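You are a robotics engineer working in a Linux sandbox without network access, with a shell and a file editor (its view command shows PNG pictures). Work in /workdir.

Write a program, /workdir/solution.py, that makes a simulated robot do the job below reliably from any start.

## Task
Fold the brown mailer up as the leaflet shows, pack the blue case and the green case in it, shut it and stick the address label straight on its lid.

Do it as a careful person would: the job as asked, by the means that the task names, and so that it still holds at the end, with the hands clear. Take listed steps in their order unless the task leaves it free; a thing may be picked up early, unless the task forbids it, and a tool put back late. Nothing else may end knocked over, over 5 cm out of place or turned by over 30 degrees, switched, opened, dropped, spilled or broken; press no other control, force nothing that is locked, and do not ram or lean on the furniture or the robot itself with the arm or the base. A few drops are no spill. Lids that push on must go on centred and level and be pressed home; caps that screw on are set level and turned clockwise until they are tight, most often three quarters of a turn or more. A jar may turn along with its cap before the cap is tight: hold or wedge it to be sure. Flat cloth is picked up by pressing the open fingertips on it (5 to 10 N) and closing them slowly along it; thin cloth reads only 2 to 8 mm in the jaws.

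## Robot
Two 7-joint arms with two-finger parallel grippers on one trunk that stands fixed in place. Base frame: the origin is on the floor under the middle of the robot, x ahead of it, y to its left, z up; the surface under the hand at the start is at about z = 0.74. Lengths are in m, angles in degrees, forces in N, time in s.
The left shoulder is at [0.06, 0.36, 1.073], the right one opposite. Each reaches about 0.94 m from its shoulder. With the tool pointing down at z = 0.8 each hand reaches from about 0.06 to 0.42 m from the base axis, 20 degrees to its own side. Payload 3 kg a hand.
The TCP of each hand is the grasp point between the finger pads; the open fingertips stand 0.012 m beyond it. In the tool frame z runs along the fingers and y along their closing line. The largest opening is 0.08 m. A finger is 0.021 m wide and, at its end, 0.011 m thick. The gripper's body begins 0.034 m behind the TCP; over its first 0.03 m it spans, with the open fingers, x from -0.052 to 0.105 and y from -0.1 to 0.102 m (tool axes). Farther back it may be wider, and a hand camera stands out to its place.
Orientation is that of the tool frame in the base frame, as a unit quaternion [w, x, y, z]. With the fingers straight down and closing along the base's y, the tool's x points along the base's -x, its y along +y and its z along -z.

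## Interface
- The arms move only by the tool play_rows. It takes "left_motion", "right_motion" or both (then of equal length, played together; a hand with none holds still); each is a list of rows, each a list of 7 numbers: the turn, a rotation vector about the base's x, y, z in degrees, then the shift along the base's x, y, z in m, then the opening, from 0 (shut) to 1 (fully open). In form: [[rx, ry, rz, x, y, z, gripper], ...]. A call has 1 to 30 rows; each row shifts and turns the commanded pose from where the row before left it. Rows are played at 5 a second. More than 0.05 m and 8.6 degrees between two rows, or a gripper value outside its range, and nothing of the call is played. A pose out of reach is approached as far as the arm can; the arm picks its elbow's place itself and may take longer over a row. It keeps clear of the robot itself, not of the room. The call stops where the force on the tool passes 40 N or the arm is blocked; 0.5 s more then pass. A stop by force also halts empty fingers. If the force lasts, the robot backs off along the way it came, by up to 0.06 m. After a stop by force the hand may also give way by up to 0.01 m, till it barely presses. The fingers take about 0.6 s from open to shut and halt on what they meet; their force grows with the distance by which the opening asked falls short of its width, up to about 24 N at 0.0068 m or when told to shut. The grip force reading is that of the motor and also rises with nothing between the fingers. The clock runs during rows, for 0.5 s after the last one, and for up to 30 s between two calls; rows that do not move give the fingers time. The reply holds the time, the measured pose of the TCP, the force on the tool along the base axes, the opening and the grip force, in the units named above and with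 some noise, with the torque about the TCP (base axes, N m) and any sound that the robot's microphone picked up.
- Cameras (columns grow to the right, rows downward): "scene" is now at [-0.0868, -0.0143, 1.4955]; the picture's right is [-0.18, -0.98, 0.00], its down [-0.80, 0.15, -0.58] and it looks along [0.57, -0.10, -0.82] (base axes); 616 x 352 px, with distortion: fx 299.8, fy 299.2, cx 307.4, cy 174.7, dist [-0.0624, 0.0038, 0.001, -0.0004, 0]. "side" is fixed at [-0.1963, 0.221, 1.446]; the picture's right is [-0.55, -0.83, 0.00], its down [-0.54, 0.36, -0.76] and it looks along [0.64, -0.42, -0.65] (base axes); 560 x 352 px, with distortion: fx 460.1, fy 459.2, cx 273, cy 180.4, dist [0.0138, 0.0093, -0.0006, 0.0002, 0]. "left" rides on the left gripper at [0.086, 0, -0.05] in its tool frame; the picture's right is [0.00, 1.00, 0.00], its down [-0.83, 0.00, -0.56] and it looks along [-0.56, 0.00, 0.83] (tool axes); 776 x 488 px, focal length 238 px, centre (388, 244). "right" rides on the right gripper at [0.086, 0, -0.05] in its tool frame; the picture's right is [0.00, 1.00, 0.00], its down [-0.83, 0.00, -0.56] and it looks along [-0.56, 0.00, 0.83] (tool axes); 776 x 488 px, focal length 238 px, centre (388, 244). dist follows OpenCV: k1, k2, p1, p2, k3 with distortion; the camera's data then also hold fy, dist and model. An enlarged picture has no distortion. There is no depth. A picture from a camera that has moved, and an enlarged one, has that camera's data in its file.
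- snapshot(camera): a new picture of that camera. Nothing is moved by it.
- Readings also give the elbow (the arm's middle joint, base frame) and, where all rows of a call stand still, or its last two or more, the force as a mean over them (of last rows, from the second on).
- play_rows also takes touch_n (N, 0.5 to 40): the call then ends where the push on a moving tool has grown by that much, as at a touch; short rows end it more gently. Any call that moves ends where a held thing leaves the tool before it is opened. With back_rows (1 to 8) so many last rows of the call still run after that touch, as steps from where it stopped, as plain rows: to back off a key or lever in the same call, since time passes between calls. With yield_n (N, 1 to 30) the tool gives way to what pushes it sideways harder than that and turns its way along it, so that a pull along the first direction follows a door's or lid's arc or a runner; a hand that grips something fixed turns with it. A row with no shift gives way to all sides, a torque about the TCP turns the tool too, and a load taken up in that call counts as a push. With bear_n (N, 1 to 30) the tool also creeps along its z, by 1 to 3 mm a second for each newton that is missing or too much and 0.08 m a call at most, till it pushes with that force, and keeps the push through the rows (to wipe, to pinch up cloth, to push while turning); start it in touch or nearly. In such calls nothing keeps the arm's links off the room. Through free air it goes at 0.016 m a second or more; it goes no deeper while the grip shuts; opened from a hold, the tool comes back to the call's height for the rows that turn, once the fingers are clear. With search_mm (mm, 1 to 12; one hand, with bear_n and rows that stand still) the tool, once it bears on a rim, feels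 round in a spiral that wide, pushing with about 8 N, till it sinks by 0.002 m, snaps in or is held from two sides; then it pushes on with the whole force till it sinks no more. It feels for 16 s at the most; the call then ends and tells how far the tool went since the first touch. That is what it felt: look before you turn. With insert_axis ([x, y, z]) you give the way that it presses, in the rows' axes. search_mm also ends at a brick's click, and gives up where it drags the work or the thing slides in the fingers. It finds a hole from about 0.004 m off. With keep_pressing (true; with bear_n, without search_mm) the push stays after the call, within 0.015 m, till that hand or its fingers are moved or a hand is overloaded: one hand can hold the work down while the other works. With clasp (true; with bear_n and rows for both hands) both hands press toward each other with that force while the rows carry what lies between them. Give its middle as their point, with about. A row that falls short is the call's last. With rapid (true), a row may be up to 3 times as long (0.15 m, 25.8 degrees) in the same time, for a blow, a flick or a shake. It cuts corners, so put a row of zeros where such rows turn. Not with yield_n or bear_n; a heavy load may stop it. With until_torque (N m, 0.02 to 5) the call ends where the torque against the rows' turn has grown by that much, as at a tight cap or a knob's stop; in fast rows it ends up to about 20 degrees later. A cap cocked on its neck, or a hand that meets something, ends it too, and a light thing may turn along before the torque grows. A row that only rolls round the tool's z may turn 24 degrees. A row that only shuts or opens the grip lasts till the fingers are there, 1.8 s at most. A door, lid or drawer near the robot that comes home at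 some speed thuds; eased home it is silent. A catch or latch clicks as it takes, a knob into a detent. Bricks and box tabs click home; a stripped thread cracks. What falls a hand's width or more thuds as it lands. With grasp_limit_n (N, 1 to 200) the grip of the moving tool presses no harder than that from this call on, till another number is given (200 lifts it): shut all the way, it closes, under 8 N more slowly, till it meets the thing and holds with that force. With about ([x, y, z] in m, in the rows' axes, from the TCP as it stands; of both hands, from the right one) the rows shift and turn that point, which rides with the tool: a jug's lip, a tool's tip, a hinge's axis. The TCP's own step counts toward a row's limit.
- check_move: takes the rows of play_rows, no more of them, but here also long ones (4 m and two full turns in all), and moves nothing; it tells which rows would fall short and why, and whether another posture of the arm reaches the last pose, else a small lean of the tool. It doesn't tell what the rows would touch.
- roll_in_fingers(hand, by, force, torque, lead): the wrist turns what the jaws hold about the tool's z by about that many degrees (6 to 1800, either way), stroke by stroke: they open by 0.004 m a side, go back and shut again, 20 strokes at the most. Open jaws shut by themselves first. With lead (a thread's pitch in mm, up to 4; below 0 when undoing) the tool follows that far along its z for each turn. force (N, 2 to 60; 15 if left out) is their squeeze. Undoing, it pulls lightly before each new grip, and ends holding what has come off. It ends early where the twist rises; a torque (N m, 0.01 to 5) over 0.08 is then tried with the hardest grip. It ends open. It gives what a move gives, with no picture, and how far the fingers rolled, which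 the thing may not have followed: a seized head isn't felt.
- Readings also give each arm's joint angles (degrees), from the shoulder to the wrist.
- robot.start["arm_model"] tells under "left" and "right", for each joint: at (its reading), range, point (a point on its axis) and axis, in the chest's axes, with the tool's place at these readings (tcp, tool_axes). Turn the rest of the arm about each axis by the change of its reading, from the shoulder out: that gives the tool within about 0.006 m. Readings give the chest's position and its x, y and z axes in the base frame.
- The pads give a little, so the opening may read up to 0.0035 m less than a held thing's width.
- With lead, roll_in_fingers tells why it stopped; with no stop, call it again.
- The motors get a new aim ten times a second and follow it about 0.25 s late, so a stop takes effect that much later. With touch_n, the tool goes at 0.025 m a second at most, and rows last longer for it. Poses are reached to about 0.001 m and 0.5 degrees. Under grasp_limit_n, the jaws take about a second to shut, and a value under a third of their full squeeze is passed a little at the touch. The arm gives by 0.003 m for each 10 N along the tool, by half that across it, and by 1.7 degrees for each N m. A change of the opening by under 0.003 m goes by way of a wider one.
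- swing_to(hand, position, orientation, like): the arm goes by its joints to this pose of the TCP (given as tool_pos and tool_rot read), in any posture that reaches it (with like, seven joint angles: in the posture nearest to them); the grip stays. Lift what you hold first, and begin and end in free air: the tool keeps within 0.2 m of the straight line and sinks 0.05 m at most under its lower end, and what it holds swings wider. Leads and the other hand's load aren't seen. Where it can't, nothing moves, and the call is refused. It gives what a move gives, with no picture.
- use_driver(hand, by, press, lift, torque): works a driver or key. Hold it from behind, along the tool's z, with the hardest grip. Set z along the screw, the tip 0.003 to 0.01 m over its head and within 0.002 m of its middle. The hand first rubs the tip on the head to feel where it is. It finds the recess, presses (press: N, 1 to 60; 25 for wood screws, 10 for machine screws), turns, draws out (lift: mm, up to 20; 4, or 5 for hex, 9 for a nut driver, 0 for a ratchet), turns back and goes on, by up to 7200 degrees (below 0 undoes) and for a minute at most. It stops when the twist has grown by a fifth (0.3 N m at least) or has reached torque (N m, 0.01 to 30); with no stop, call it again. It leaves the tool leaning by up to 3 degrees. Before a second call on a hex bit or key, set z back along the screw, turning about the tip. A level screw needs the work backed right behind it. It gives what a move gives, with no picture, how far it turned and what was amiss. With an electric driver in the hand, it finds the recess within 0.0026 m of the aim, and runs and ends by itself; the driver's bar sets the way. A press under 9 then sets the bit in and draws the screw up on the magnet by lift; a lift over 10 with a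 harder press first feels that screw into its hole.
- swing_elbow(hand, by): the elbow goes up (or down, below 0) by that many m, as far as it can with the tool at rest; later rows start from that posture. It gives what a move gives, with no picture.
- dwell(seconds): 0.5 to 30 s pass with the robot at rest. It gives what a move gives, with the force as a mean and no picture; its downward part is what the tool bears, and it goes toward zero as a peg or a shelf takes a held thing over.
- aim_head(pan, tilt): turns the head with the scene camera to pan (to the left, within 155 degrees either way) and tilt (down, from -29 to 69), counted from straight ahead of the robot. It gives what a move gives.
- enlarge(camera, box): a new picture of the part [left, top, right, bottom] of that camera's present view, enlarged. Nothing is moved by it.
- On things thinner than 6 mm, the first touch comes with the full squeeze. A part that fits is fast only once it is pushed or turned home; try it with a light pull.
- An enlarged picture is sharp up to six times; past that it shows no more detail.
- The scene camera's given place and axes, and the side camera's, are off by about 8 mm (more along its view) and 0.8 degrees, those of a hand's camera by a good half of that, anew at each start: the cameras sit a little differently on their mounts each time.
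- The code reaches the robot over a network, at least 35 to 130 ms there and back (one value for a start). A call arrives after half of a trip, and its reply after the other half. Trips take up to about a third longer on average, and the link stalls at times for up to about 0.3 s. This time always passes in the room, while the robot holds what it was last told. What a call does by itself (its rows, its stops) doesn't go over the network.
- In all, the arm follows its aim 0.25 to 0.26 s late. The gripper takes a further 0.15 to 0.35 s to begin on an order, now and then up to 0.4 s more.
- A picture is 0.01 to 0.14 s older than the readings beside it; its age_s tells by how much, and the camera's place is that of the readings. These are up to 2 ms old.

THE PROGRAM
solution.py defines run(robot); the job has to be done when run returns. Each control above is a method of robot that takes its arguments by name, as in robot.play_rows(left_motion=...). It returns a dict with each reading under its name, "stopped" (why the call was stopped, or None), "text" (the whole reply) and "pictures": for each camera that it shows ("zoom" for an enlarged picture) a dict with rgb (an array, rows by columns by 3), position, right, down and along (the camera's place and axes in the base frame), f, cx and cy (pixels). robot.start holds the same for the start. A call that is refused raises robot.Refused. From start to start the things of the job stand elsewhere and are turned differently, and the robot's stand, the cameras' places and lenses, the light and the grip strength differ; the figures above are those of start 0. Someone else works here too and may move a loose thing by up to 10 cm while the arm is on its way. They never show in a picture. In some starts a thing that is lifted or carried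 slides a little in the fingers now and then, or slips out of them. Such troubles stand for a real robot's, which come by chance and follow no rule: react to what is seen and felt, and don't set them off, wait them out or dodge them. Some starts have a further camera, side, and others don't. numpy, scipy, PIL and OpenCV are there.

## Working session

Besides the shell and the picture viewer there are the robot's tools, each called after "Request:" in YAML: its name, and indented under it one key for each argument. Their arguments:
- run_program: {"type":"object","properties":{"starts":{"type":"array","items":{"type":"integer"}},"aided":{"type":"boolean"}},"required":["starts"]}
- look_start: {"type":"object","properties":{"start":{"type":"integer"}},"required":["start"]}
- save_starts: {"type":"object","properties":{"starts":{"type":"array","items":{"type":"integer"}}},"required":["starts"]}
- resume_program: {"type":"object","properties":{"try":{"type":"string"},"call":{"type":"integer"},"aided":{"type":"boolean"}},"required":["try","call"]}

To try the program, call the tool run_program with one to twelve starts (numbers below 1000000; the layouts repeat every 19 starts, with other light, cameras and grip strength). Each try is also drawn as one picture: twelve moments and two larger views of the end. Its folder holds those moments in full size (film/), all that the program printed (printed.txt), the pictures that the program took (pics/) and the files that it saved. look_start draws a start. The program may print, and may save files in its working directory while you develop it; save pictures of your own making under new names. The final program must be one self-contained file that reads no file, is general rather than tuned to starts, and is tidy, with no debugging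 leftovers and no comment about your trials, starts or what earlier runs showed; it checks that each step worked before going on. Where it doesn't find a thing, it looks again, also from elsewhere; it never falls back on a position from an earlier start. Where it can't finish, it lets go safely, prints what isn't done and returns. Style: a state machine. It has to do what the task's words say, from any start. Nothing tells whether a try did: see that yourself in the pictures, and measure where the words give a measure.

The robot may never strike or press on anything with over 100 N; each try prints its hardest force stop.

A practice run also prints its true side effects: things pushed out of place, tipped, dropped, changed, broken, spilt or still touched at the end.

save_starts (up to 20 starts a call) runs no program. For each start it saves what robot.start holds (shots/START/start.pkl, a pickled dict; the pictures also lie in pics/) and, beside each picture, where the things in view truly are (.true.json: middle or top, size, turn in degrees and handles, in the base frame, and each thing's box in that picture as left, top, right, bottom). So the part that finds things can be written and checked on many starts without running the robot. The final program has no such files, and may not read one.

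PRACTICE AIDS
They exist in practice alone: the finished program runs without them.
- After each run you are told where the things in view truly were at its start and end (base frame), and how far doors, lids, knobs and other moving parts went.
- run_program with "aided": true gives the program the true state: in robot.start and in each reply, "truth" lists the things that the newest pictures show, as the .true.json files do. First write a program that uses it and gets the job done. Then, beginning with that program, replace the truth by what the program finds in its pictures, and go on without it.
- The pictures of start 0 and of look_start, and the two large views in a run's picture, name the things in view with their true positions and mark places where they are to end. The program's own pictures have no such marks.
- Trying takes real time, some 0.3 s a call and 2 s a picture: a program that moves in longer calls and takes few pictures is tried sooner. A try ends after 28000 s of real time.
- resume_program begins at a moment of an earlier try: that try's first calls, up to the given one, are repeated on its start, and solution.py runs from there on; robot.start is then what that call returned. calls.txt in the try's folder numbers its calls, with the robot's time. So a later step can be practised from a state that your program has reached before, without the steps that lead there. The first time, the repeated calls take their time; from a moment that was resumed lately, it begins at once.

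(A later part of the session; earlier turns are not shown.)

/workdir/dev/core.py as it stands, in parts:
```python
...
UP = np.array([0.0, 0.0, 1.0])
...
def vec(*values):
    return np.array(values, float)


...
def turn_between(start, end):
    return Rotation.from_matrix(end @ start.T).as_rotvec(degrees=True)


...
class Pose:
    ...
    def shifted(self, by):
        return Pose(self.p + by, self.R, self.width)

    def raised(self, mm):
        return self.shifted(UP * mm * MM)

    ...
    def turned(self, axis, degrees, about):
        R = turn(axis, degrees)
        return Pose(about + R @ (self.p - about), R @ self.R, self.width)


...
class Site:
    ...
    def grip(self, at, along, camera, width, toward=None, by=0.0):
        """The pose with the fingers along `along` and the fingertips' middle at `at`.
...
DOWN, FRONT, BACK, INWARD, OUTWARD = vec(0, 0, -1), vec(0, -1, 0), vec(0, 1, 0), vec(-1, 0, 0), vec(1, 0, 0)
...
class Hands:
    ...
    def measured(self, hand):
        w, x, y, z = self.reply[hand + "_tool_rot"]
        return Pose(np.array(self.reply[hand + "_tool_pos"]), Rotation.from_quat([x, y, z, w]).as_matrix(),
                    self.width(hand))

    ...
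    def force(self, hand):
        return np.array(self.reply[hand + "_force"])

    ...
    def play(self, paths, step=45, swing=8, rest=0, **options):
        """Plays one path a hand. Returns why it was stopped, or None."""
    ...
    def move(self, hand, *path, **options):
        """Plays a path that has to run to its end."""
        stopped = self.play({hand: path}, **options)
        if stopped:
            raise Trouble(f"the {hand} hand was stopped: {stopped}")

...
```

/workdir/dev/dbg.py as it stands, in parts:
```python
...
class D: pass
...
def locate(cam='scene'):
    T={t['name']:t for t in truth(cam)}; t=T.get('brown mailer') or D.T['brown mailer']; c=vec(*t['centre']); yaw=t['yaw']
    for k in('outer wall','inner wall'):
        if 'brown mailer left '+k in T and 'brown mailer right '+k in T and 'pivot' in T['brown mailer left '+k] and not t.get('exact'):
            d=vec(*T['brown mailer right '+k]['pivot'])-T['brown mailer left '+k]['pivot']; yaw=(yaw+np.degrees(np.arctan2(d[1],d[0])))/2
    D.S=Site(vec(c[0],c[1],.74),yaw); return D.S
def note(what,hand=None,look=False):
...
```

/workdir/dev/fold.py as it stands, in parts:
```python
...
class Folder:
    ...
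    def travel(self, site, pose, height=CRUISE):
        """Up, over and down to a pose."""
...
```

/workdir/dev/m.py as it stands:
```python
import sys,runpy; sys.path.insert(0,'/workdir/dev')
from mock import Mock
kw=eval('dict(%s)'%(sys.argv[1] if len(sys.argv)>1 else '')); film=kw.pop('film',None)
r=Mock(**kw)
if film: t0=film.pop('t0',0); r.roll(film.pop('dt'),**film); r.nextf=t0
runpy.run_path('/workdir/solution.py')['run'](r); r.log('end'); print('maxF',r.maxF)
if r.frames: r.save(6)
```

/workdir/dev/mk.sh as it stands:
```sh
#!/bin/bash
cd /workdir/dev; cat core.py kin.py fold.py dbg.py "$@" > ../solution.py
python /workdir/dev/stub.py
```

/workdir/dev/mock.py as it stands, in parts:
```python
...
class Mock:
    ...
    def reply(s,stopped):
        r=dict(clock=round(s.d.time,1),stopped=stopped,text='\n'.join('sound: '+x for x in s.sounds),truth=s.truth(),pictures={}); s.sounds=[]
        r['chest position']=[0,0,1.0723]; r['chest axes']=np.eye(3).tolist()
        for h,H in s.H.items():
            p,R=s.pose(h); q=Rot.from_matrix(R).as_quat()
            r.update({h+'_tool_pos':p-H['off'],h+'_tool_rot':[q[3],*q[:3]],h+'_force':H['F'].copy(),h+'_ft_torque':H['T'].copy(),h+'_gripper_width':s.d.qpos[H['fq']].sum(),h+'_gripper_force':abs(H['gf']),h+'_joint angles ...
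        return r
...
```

Request:
run_program:
  starts: [8]
  aided: true

```text
start 8: the program ran to its end; ended at 21 s after 16 calls; force stops 1, the hardest at 40 N; side effects: order box is still touched; picture: runs/027_start8/film.png
truly, at the start (base frame, m): brown mailer middle [0.528, -0.121, 0.741], turned -104.0 degrees; case middle [0.734, 0.2, 0.748], turned 80.0 degrees; brown mailer inside top [0.532, -0.122, 0.743], turned -104.0 degrees; case middle [0.669, 0.064, 0.748], turned -111.0 degrees; address label middle [0.65, -0.473, 0.815], turned -63.0 degrees; brown mailer left inner wall middle [0.571, 0.051, 0.741], turned to -0.0 degrees (shut 90.0, open 0.0); guide pin middle [0.54, 0.315, 0.792], turned -90.0 degrees; brown mailer left wall top middle [0.563, 0.02, 0.741], turned to -0.0 degrees (shut 90.0, open 0.0); small black plate middle [0.655, 0.325, 0.76], turned -90.0 degrees; guide pin middle [0.49, 0.315, 0.792], turned -90.0 degrees; brown mailer left outer wall middle [0.555, -0.011, 0.741], turned to -0.0 degrees (shut 90.0, open 0.0); brown mailer left back ear middle [0.623, -0.042, 0.741], turned to 0.0 degrees (shut 90.0, open 0.0); pin block middle [0.515, 0.315, 0.752], turned -90.0 degrees; brown mailer right inner wall middle [0.486, -0.292, 0.741], turned to -0.0 degrees (shut 90.0, open 0.0); brown mailer right wall top middle [0.494, -0.261, 0.741], turned to -0.0 degrees (shut 90.0, open 0.0); brown mailer right back ear middle [0.575, -0.235, 0.741], turned to 0.0 degrees (shut 90.0, open 0.0)
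truly, at the end (base frame, m): brown mailer middle [0.53, -0.119, 0.741], turned -105.0 degrees; case middle [0.734, 0.2, 0.748], turned 80.0 degrees; brown mailer inside top [0.534, -0.12, 0.743], turned -105.0 degrees; case middle [0.478, 0.219, 0.748], turned 180.0 degrees; address label middle [0.65, -0.473, 0.815], turned -63.0 degrees; brown mailer front wall middle [0.458, -0.1, 0.742], turned to 0.1 degrees (shut 90.0, open 0.0); brown mailer back wall middle [0.602, -0.137, 0.742], turned to 0.0 degrees (shut 90.0, open 0.0); brown mailer left outer wall middle [0.558, -0.01, 0.742], turned to 0.1 degrees (shut 90.0, open 0.0); brown mailer right outer wall middle [0.501, -0.228, 0.742], turned to 0.0 degrees (shut 90.0, open 0.0); brown mailer left front ear middle [0.484, -0.004, 0.742], turned to 0.0 degrees (shut 90.0, open 0.0); brown mailer left back ear middle [0.625, -0.041, 0.742], turned to 0.0 degrees (shut 90.0, open 0.0); brown mailer right front ear middle [0.434, -0.197, 0.742], turned to 0.0 degrees (shut 90.0, open 0.0); brown mailer right back ear middle [0.575, -0.233, 0.742], turned to 0.0 degrees (shut 90.0, open 0.0); brown mailer left wall top middle [0.566, 0.022, 0.742], turned to -0.0 degrees (shut 90.0, open 0.0); brown mailer right wall top middle [0.493, -0.259, 0.742], turned to -0.0 degrees (shut 90.0, open 0.0); brown mailer lid middle [0.672, -0.156, 0.742], turned to 0.0 degrees (shut 90.0, open 0.0)
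truly, parts that move: brown mailer left inner wall turns from 90 (shut) to 0 (open) degrees: -0 at the start, -0 to -0 on the way, -0 at the end; brown mailer left wall top turns from 90 (shut) to 0 (open) degrees: -0 at the start, -0 to -0 on the way, -0 at the end; brown mailer left outer wall turns from 90 (shut) to 0 (open) degrees: -0 at the start, -0 to -0 on the way, 0 at the end; brown mailer left back ear turns from 90 (shut) to 0 (open) degrees: 0 at the start, 0 to 0 on the way, 0 at the end; brown mailer right inner wall turns from 90 (shut) to 0 (open) degrees: -0 at the start, -0 to -0 on the way, -0 at the end; brown mailer right wall top turns from 90 (shut) to 0 (open) degrees: -0 at the start, -0 to -0 on the way, -0 at the end; brown mailer right back ear turns from 90 (shut) to 0 (open) degrees: 0 at the start, 0 to 0 on the way, 0 at the end; brown mailer left lid wing turns from 90 (shut) to 0 (open) degrees: 0 at the start, 0 to 0 on the way, 0 at the end
travel   t=3 l p[-213.    92.    47.6] e[ 0.5 -0.3  2.6] F[0.4 0.2 0.6] T[-1.9 -0.5 -1. ] w79.9 q[29 45 -3 95  4 40 93] elbow[ 31.  23. 124.] 
case     t=6 l p[-211.3   92.6   16.5] e[2.3 0.4 1.5] F[ 0.3  0.5 -0.3] T[ 2.7  1.7 -2. ] w50.8 
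travel   t=9 l p[-318.6 -131.4   17.5] e[ 0.7 -2.6  1.5] F[1.6 0.2 0.4] T[ 3.9 13.3  1. ] w50.8 q[ 10  24   6 146 -12  11  28] elbow[ 26.  32. 133.] 
travel   t=16 r p[-1.5 -1.2 43.5] e[-1.5 -1.2  1.5] F[ 0.4 -0.1  0.6] T[-1.2 -3.4 -1. ] w80.0 q[ 16  28  10 130 -12  23  50] elbow[ 27. -29. 132.] 
pressed  t=20 r p[-0.4 -2.3 15.3] e[0. 0. 0.] F[ 3.7 -3.2 13.7] T[-1.2  0.7  0. ] w79.6 
TROUBLE the right hand was stopped: stopped in row 3 (right hand): the force on the tool passed its limit at 40 N (the readings are from after the stop); the commanded pose is now the measured one ["right joints allow a turn about the tool's z of: [120.0, -300.0]", 'stops so far: 1, the hardest at 40 N', 'stopped in row 3 (right hand): the force on the tool passed its limit at 40 N (the readings are from after the stop); the commanded pose is now the measured one']
trouble  t=21 l p[-408.8 -184.1  258.4] e[0. 0. 0.] F[-1.   0.8 -0.3] T[1.  0.2 0. ] w80.0 
trouble  t=21 r p[-5.3 -0.5 15.4] e[0. 0. 0.] F[-0.1 -0.1  1.1] T[-1.  8.  3.] w79.7 
        [([0.53, -0.119, 0.741], -105.0, 0)]
```

```bash
cd /workdir; tail -n 8 runs/027_start8/calls.txt | cut -c1-420; grep -n -i "drag\|slide" dev/e*.py | cut -c1-200 | head; cat > dev/e13.py <<'E'
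def main(H,F,S):
    D.pics=False; h='right'
    def press(n):
        S=locate('right'); start=S.grip((0,0,5),DOWN,FRONT,80)
        H.move(h,start.raised(12)); H.move(h,start,rest=2); H.bear(h,4,rest=4)
        if n>4: H.bear(h,n,rest=2)
        return S
    F.travel(S,S.grip((0,0,30),DOWN,FRONT,80),110)
    for name,n,ang,sh,cnt,bear in (('T5',8,0,(0,-.06),12,1),('T12',8,0,(0,.06),5,1),('R2',8,30,(0,0),15,1),('R5',8,-30,(0,0),6,1),('T12nb',8,0,(0,-.06),5,0),('R5nb',8,30,(0,0),6,0),('TR5_4',4,-30,(0,.06),6,1),('TR2',8,30,(-.03,-.03),15,1)):
        S=press(n); note('pressed',h); p=H.aim[h]; q0=np.array(H.reply['right_joint angles']); t0=H.reply['clock']
        st=H.play({h:[p.turned(UP,ang*s,p.p).shifted(vec(*sh,0)*s) for s in np.linspace(0,1,cnt+1)[1:]]},**(dict(bear_n=n) if bear else {}))
        note(name,h); print('   ',(st or '')[:60],'dt %.1f'%(H.reply['clock']-t0),'dq',np.array(H.reply['right_joint angles'])-q0,'hand',(H.measured(h).p-p.p)*1000,turn_between(p.R,H.measured(h).R))
        H.move(h,H.aim[h].raised(15)); S2=locate('right'); print('    card',(S2.origin-S.origin)*1000,S2.yaw-S.yaw)
E
dev/mk.sh e13.py
```

```text
9 13.1 s snapshot
10 15.8 s play_rows
11 16.6 s play_rows
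12 18.2 s play_rows
13 19.5 s play_rows
14 20.6 s play_rows
15 20.7 s snapshot
16 20.8 s enlarge
dev/e12.py:15:            F.slide(S,g); truth('right'); S=locate('scene'); print('GOAL',g.local(S.origin),wrap(S.yaw-yaw))
stub ok 48 []
```

Request:
run_program:
  starts: [8]
  aided: true

```text
start 8: the program ran to its end; ended at 14 s after 13 calls; force stops 1, the hardest at 40 N; side effects: order box is still touched; picture: runs/028_start8/film.png
truly, at the start (base frame, m): brown mailer middle [0.528, -0.121, 0.741], turned -104.0 degrees; case middle [0.734, 0.2, 0.748], turned 80.0 degrees; brown mailer inside top [0.532, -0.122, 0.743], turned -104.0 degrees; case middle [0.669, 0.064, 0.748], turned -111.0 degrees; address label middle [0.65, -0.473, 0.815], turned -63.0 degrees; brown mailer left inner wall middle [0.571, 0.051, 0.741], turned to -0.0 degrees (shut 90.0, open 0.0); guide pin middle [0.54, 0.315, 0.792], turned -90.0 degrees; brown mailer left wall top middle [0.563, 0.02, 0.741], turned to -0.0 degrees (shut 90.0, open 0.0); small black plate middle [0.655, 0.325, 0.76], turned -90.0 degrees; guide pin middle [0.49, 0.315, 0.792], turned -90.0 degrees; brown mailer left outer wall middle [0.555, -0.011, 0.741], turned to -0.0 degrees (shut 90.0, open 0.0); brown mailer left back ear middle [0.623, -0.042, 0.741], turned to 0.0 degrees (shut 90.0, open 0.0); pin block middle [0.515, 0.315, 0.752], turned -90.0 degrees; brown mailer right inner wall middle [0.486, -0.292, 0.741], turned to -0.0 degrees (shut 90.0, open 0.0); brown mailer right wall top middle [0.494, -0.261, 0.741], turned to -0.0 degrees (shut 90.0, open 0.0); brown mailer right back ear middle [0.575, -0.235, 0.741], turned to 0.0 degrees (shut 90.0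, open 0.0)
truly, at the end (base frame, m): brown mailer middle [0.534, -0.145, 0.741], turned -103.0 degrees; case middle [0.734, 0.2, 0.748], turned 80.0 degrees; brown mailer inside top [0.537, -0.146, 0.743], turned -103.0 degrees; case middle [0.669, 0.064, 0.748], turned -111.0 degrees; address label middle [0.65, -0.473, 0.815], turned -63.0 degrees; brown mailer back wall middle [0.606, -0.162, 0.742], turned to 0.0 degrees (shut 90.0, open 0.0); brown mailer front wall middle [0.461, -0.129, 0.742], turned to 0.1 degrees (shut 90.0, open 0.0); brown mailer right outer wall middle [0.508, -0.255, 0.742], turned to 0.0 degrees (shut 90.0, open 0.0); brown mailer left outer wall middle [0.559, -0.036, 0.742], turned to 0.0 degrees (shut 90.0, open 0.0); brown mailer right back ear middle [0.582, -0.259, 0.742], turned to 0.1 degrees (shut 90.0, open 0.0); brown mailer right front ear middle [0.44, -0.226, 0.742], turned to 0.0 degrees (shut 90.0, open 0.0); brown mailer left back ear middle [0.627, -0.065, 0.742], turned to 0.0 degrees (shut 90.0, open 0.0); brown mailer left front ear middle [0.485, -0.032, 0.742], turned to 0.0 degrees (shut 90.0, open 0.0); brown mailer right wall top middle [0.501, -0.287, 0.742], turned to 0.0 degrees (shut 90.0, open 0.0); brown mailer lid middle [0.677, -0.178, 0.742], turned to -0.0 degrees (shut 90.0, open 0.0); brown mailer left wall top middle [0.566, -0.004, 0.742], turned to -0.0 degrees (shut 90.0, open 0.0)
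truly, parts that move: brown mailer left inner wall turns from 90 (shut) to 0 (open) degrees: -0 at the start, -0 to -0 on the way, -0 at the end; brown mailer left wall top turns from 90 (shut) to 0 (open) degrees: -0 at the start, -0 to -0 on the way, -0 at the end; brown mailer left outer wall turns from 90 (shut) to 0 (open) degrees: -0 at the start, -0 to -0 on the way, 0 at the end; brown mailer left back ear turns from 90 (shut) to 0 (open) degrees: 0 at the start, 0 to 0 on the way, 0 at the end; brown mailer right inner wall turns from 90 (shut) to 0 (open) degrees: -0 at the start, -0 to -0 on the way, -0 at the end; brown mailer right wall top turns from 90 (shut) to 0 (open) degrees: -0 at the start, -0 to -0 on the way, -0 at the end; brown mailer right back ear turns from 90 (shut) to 0 (open) degrees: 0 at the start, 0 to 0 on the way, 0 at the end; brown mailer front wall turns from 90 (shut) to 0 (open) degrees: 0 at the start, 0 to 0 on the way, 0 at the end
travel   t=3 r p[-0.5 -1.3 43.1] e[-0.5 -1.3  1.1] F[-0.  -0.3  0. ] T[-0.2  1.  -3. ] w80.0 q[ 16  28  10 130 -12  23  50] elbow[ 27. -29. 131.] 
pressed  t=8 r p[-0.3 -0.6 14.5] e[0. 0. 0.] F[ 2.8 -1.6  7.5] T[-0.5  1.9  4. ] w80.0 
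T5       t=11 r p[57.3 13.4 15.4] e[0. 0. 0.] F[-1.3 -3.7 10.6] T[-1.9  7.8  9. ] w80.0 
     dt 3.1 dq [-5.8 -2.2 -0.6  4.8 -0.2 -2.7 -5.8] hand [ -0.3 -59.2   0.9] [0. 0. 0.]
    card [  6. -25.   0.] 1.040307081089395
TROUBLE the right hand was stopped: stopped in row 3 (right hand): the force on the tool passed its limit at 40 N (the readings are from after the stop); the commanded pose is now the measured one ["right joints allow a turn about the tool's z of: [120.0, -290.0]", 'stops so far: 1, the hardest at 40 N', 'stopped in row 3 (right hand): the force on the tool passed its limit at 40 N (the readings are from after the stop); the commanded pose is now the measured one']
trouble  t=14 l p[-304.3   33.2  264.2] e[0. 0. 0.] F[ 0.2 -0.5  0.9] T[-2.4  1.5 -1. ] w79.9 
trouble  t=14 r p[ 1.3  0.6 15.1] e[0. 0. 0.] F[ 0.8 -1.1  3. ] T[ 1.4 11.6  7. ] w80.0 
        [([0.534, -0.145, 0.741], -103.0, 0)]
```

```bash
cd /workdir; cat runs/028_start8/calls.txt; ls runs/028_start8 runs/028_start8/film; cat dev/e4.py dev/e5.py | cut -c1-260
```

```text
1 0.2 s snapshot
2 3.0 s play_rows
3 3.1 s snapshot
4 4.0 s play_rows
5 5.4 s play_rows
6 7.0 s play_rows
7 8.2 s play_rows
8 11.3 s play_rows
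9 12.1 s play_rows
10 12.2 s snapshot
11 12.4 s snapshot
12 13.3 s play_rows
13 14.3 s play_rows
runs/028_start8:
calls.txt
film
film.png
pics
printed.txt
solution.py

runs/028_start8/film:
00_0s.png
01_0s.png
02_0s.png
03_0s.png
04_0s.png
05_5s.png
06_5s.png
07_11s.png
08_11s.png
09_11s.png
10_14s.png
11_14s.png
def main(robot):
    b=Bot(robot); M=Frame([0.491,-0.104],-79)
    RL=b.cmd['left'][1]
    p=b.cmd['left'][0]
    d=M.R@[0,0.12,0]
    b.go(left=[(p+[0,0,0.03],),(p+d+[0,0,0.03],),(p+d+[0,0,0.001],)],hold=2)
    off=[-8,0,11]
    def P(th,x=22):
        R=M.R@rot('x',np.interp(th,[90,180],[35,5]))@frame([0,0,-1],[0,-1,0])
        return (tip(M(x,*arc(th)),R,off),R)
    def arc(th,L=46,d=1.5):
        t=np.radians(th); return (-45.6-L*np.cos(t)-d*np.sin(t),1.5+L*np.sin(t)-d*np.cos(t))
    def ang():
        r=b.note(robot.snapshot(camera='right')); b.angles(r)
    last=60
    for th,back in((130,60),(150,70),(165,70),(175,70),(178,70)):
        b.go(right=[P(t) for t in np.linspace(last,th,10)[1:]],step=0.01,hold=5); ang()
        if th==178: robot.dwell(seconds=15); ang()
        b.go(right=[P(t) for t in np.linspace(th,back,6)[1:]],step=0.02,hold=2,say=False); ang()
        last=back
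    robot.dwell(seconds=30); ang()
def main(robot):
    b=Bot(robot); M=mframe(b)
    b.go(left=([0.5,0.35,1.0],),say=False)
    def lift(h,E,u,cam,S,N):
        E=A([*E,0.]);u=A([*u,0.]); ax=np.cross([0,0,1],u)   # leaning toward u is a turn about ax
        R0=M.R@frame([0,0,-1],[*cam,0]); sg=np.sign(R0[:,1]@(M.R@u))
        R=rot(M.R@ax,-1.8)@R0; off=[0,-40*sg,12]
        b.go(**{h:[(tip(M(*(E-4*u+[0,0,80])),R,off),R,1),(tip(M(*(E-4*u+[0,0,6])),R,off),)]},say=False,grasp_limit_n=S)
        b.go(**{h:(b.cmd[h][0]-[0,0,0.012],)},step=0.002,touch_n=5,say=False)
        r=b.go(**{h:(None,)},hold=4,bear_n=N); print(r[h+'_ft_torque'])
        r=b.go(**{h:(None,None,0)},hold=4); print(r[h+'_ft_torque'],r[h+'_gripper_force'])
        for phi in (4,8,8,8):
            p,R=b.cmd[h]; w=b.last[h+'_gripper_width']*500
            piv=p+R@A([0,(w+11)*sg,12])/1000
            Q=rot(M.R@ax,phi)
            r=b.go(**{h:(piv+Q@(p-piv),Q@R)},turn=2,bear_n=N); print(r[h+'_ft_torque'],r[h+'_gripper_force'])
            b.angles(robot.snapshot(camera=h))
        b.go(**{h:(None,None,1)},hold=2,say=False)
        b.go(**{h:(b.cmd[h][0]+[0,0,0.08],)},say=False)
        b.angles(b.note(robot.snapshot(camera=h)))
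    lift('right',(204.5,22),(-1,0),(0,-1),8,12)
    M=mframe(b)
    lift('right',(40,-103.5),(0,1),(1,0),8,12)
```

View /workdir/runs/028_start8/film.png

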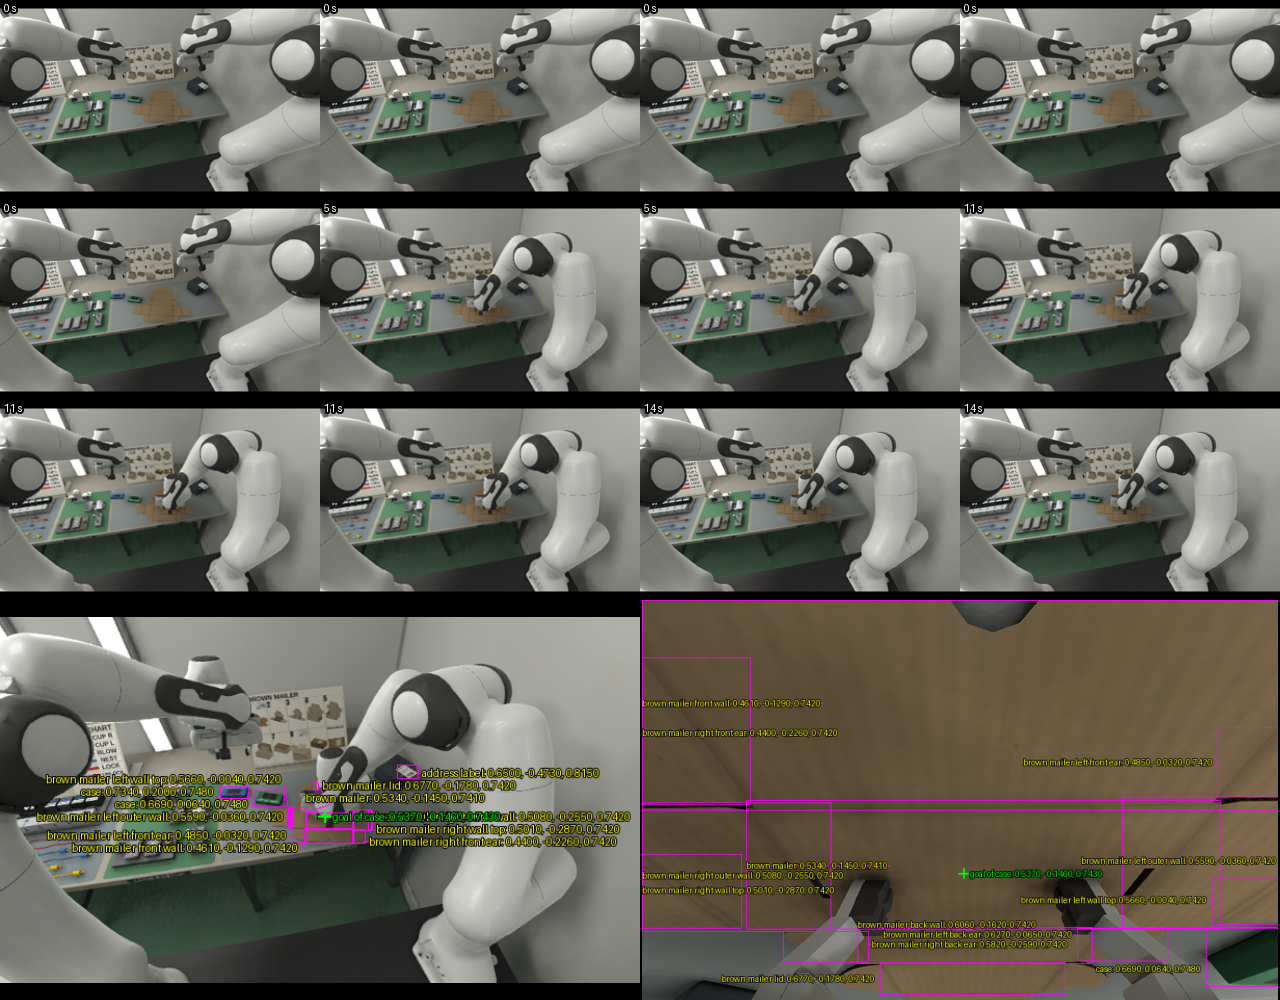

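```bash
cd /workdir; cat > dev/e13.py <<'E'
def main(H,F,S):
    D.pics=False; h='right'
    def press(n,w):
        S=locate('right'); start=S.grip((0,0,6),DOWN,FRONT,w)
        H.move(h,start.raised(12)); H.move(h,start,step=4,rest=1); H.play({h:[start]},rest=4,bear_n=min(n,4))
        if n>4: H.play({h:[H.aim[h]]},rest=2,bear_n=n)
        return S
    F.travel(S,S.grip((0,0,30),DOWN,FRONT,80),110)
    for name,n,ang,sh,cnt,bear,w in (('T1.5',8,0,(0,-.03),20,1,80),('T1.5nb',8,0,(0,.03),20,0,80),('T5nb',8,0,(0,-.04),8,0,80),('T3_3',3,0,(0,.04),13,1,80),('T3_16',16,0,(0,-.04),13,1,80),('T3shut',8,0,(0,.04),13,1,0),('X3',8,0,(-.04,0),13,1,80),('X3',8,0,(.04,0),13,1,80),('R1.5',8,30,(0,0),20,1,80),('R5',8,-30,(0,0),6,1,80),('R3_3',3,30,(0,0),10,1,80),('R3nb',8,-30,(0,0),10,0,80)):
        S=press(n,w); f0=H.force(h); p=H.aim[h]
        st=H.play({h:[p.turned(UP,ang*s,p.p).shifted(vec(*sh,0)*s) for s in np.linspace(0,1,cnt+1)[1:]]},**(dict(bear_n=n) if bear else {}))
        print(name,n,(st or '')[:20],'F',f0,H.force(h),'hand',(H.measured(h).p-p.p)*1000,turn_between(p.R,H.measured(h).R)[2].round(),end='')
        H.move(h,H.aim[h].raised(15)); S2=locate('right'); print('    card',(S2.origin-S.origin)*1000,round(S2.yaw-S.yaw))
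E
dev/mk.sh e13.py; python dev/m.py "c=(.528,-.121),yaw=-104,edge=.4"
```

```text
stub ok 71 []
T1.5 8  F [ 0.  -0.   7.3] [-0.   2.5  7.9] hand [ -0. -29.   0.] 0.0    card [  0.1 -24.8   0. ] 0
T1.5nb 8  F [ 0.  -0.   7.3] [ 0.  -0.   0.1] hand [ 0. 30.  0.] 0.0    card [-0.1  3.   0. ] 0
T5nb 8  F [ 0.  -0.   7.3] [0.  0.  0.1] hand [  0.  -39.9   0. ] 0.0    card [ 0.1 -4.3  0. ] 0
T3_3 3  F [ 0.  0. -0.] [ 0.  -1.   2.9] hand [ 0.  39.6 -0. ] -0.0    card [-0.3 23.   0. ] 0
T3_16 16  F [ 0. -0. 15.] [ 0.   4.9 16. ] hand [  0.  -38.1   0. ] 0.0    card [ -0.  -34.2   0. ] 0
T3shut 8  F [ 0.  -0.   7.3] [ 0.  -2.5  8. ] hand [ 0. 39.  0.] -0.0    card [-0. 29.  0.] 0
X3 8  F [ 0.  -0.   7.3] [ 2.5 -0.   7.9] hand [-39.  -0.   0.] 0.0    card [-32.    0.2   0. ] 0
X3 8  F [ 0.  -0.   7.3] [-2.5  0.   7.9] hand [39.  0.  0.] 0.0    card [28.8 -0.1  0. ] 0
R1.5 8  F [ 0.  -0.   7.3] [-0.  0.  8.] hand [-0. -0. -0.] 30.0    card [ 0. -0.  0.] 22
R5 8  F [0.  0.  7.3] [-0.  0.  8.] hand [-0.  0.  0.] -30.0    card [-0.  -0.2  0. ] -16
R3_3 3  F [ 0. -0. -0.] [0. 0. 3.] hand [ 0.  0. -0.] 30.0    card [0.1 0.3 0. ] 12
R3nb 8  F [0.  0.  7.3] [-0.   0.   0.1] hand [-0.  0.  0.] -30.0    card [-0.  0.  0.] -1
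end        t=102  | at 24.5 -128.9 z0.0 yaw2.4 tilt0  | Rfin-base:4
maxF 17.00691309311839
```

Request:
run_program:
  starts: [8]
  aided: true

```text
start 8: the program ran to its end; ended at 119 s after 96 calls; force stops 1, the hardest at 40 N; side effects: none; picture: runs/029_start8/film.png
truly, at the start (base frame, m): brown mailer middle [0.528, -0.121, 0.741], turned -104.0 degrees; case middle [0.734, 0.2, 0.748], turned 80.0 degrees; brown mailer inside top [0.532, -0.122, 0.743], turned -104.0 degrees; case middle [0.669, 0.064, 0.748], turned -111.0 degrees; address label middle [0.65, -0.473, 0.815], turned -63.0 degrees; brown mailer left inner wall middle [0.571, 0.051, 0.741], turned to -0.0 degrees (shut 90.0, open 0.0); guide pin middle [0.54, 0.315, 0.792], turned -90.0 degrees; brown mailer left wall top middle [0.563, 0.02, 0.741], turned to -0.0 degrees (shut 90.0, open 0.0); small black plate middle [0.655, 0.325, 0.76], turned -90.0 degrees; guide pin middle [0.49, 0.315, 0.792], turned -90.0 degrees; brown mailer left outer wall middle [0.555, -0.011, 0.741], turned to -0.0 degrees (shut 90.0, open 0.0); brown mailer left back ear middle [0.623, -0.042, 0.741], turned to 0.0 degrees (shut 90.0, open 0.0); pin block middle [0.515, 0.315, 0.752], turned -90.0 degrees; brown mailer right inner wall middle [0.486, -0.292, 0.741], turned to -0.0 degrees (shut 90.0, open 0.0); brown mailer right wall top middle [0.494, -0.261, 0.741], turned to -0.0 degrees (shut 90.0, open 0.0); brown mailer right back ear middle [0.575, -0.235, 0.741], turned to 0.0 degrees (shut 90.0, open 0.0)
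truly, at the end (base frame, m): brown mailer middle [0.541, -0.103, 0.742], turned -102.0 degrees; case middle [0.734, 0.2, 0.748], turned 80.0 degrees; brown mailer inside top [0.545, -0.104, 0.743], turned -102.0 degrees; case middle [0.669, 0.064, 0.748], turned -111.0 degrees; address label middle [0.65, -0.473, 0.815], turned -63.0 degrees; brown mailer front wall middle [0.469, -0.088, 0.742], turned to 0.1 degrees (shut 90.0, open 0.0); brown mailer back wall middle [0.614, -0.118, 0.741], turned to 0.0 degrees (shut 90.0, open 0.0); brown mailer right outer wall middle [0.518, -0.213, 0.742], turned to 0.1 degrees (shut 90.0, open 0.0); brown mailer left outer wall middle [0.564, 0.007, 0.742], turned to -0.0 degrees (shut 90.0, open 0.0); brown mailer right back ear middle [0.592, -0.215, 0.742], turned to 0.1 degrees (shut 90.0, open 0.0); brown mailer right front ear middle [0.449, -0.185, 0.742], turned to 0.1 degrees (shut 90.0, open 0.0); brown mailer left back ear middle [0.633, -0.02, 0.742], turned to 0.1 degrees (shut 90.0, open 0.0); brown mailer left front ear middle [0.49, 0.009, 0.742], turned to 0.0 degrees (shut 90.0, open 0.0); brown mailer right wall top middle [0.511, -0.245, 0.742], turned to -0.0 degrees (shut 90.0, open 0.0); brown mailer left wall top middle [0.571, 0.039, 0.742], turned to -0.0 degrees (shut 90.0, open 0.0); brown mailer lid middle [0.686, -0.133, 0.742], turned to 0.0 degrees (shut 90.0, open 0.0)
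truly, parts that move: brown mailer left inner wall turns from 90 (shut) to 0 (open) degrees: -0 at the start, -0 to -0 on the way, -0 at the end; brown mailer left wall top turns from 90 (shut) to 0 (open) degrees: -0 at the start, -0 to -0 on the way, -0 at the end; brown mailer left outer wall turns from 90 (shut) to 0 (open) degrees: -0 at the start, -0 to -0 on the way, -0 at the end; brown mailer left back ear turns from 90 (shut) to 0 (open) degrees: 0 at the start, 0 to 0 on the way, 0 at the end; brown mailer right inner wall turns from 90 (shut) to 0 (open) degrees: -0 at the start, -0 to -0 on the way, -0 at the end; brown mailer right wall top turns from 90 (shut) to 0 (open) degrees: -0 at the start, -0 to -0 on the way, -0 at the end; brown mailer right back ear turns from 90 (shut) to 0 (open) degrees: 0 at the start, 0 to 0 on the way, 0 at the end; brown mailer front wall turns from 90 (shut) to 0 (open) degrees: 0 at the start, 0 to 0 on the way, 0 at the end
travel   t=3 r p[-0.9 -1.6 43.4] e[-0.9 -1.6  1.4] F[-0.  -0.2  0. ] T[-1.2  0.7 -3. ] w80.0 q[ 16  28  10 130 -12  23  50] elbow[ 27. -29. 131.] 
T1.5 8  F [-2.8 -2.7  7.2] [-2.4  1.   9.3] hand [ -0.3 -31.1   0.4] 0.0    card [  3. -15.   0.] 1
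T1.5nb 8  F [-2.3 -0.9  8.8] [-0.6 -2.7  9. ] hand [-1.3 29.9  0.3] 0.0    card [ 0. 17.  0.] -1
T5nb 8 stopped in row 6 (ri F [-3.  -0.9  8.2] [-0.5 -0.1  1.1] hand [  0.1 -18.9   0.1] 0.0    card [ 1. -7.  0.] 0
T3_3 3  F [-0.4 -1.3  3.4] [-0.7 -0.7  0.4] hand [-1.8 40.9 -0.4] 0.0    card [1. 9. 0.] -1
T3_16 16  F [-2.2 -1.5 15.9] [-2.1  3.3 14.5] hand [  0.3 -38.   -0.8] 0.0    card [  3. -21.   0.] 1
T3shut 8  F [-2.  -1.7  7.2] [-1.2 -2.4  8. ] hand [ 0.6 39.4  0.6] 0.0    card [ 3. 29.  0.] -1
X3 8  F [-1.9 -1.7  7.3] [ 1.3 -1.9  8.1] hand [-39.3   0.2   0.6] 0.0    card [-21.   3.   0.] 0
X3 8  F [-1.6 -1.8  7.3] [-2.6 -0.5  7.2] hand [39.6  1.5  0.4] 0.0    card [26. -1.  0.] -1
R1.5 8  F [-2.3 -0.8  7.4] [-0.3 -0.4  6.2] hand [ 0.4 -0.1  0. ] 30.0    card [1. 0. 0.] 8
R5 8  F [-3.  -1.5  9.6] [ 1.3 -1.6  9.8] hand [ 3.7 -0.1  1.2] -30.0    card [-3.  3.  0.] -4
R3_3 3  F [-0.8 -0.6  2.4] [0.9 0.  3.9] hand [0.1 0.1 0. ] 30.0    card [0. 0. 0.] 4
R3nb 8  F [-2.9 -2.2  9.6] [ 0.5 -1.4  9.7] hand [2.3 0.1 0.6] -30.0    card [-1.  1.  0.] -5
```

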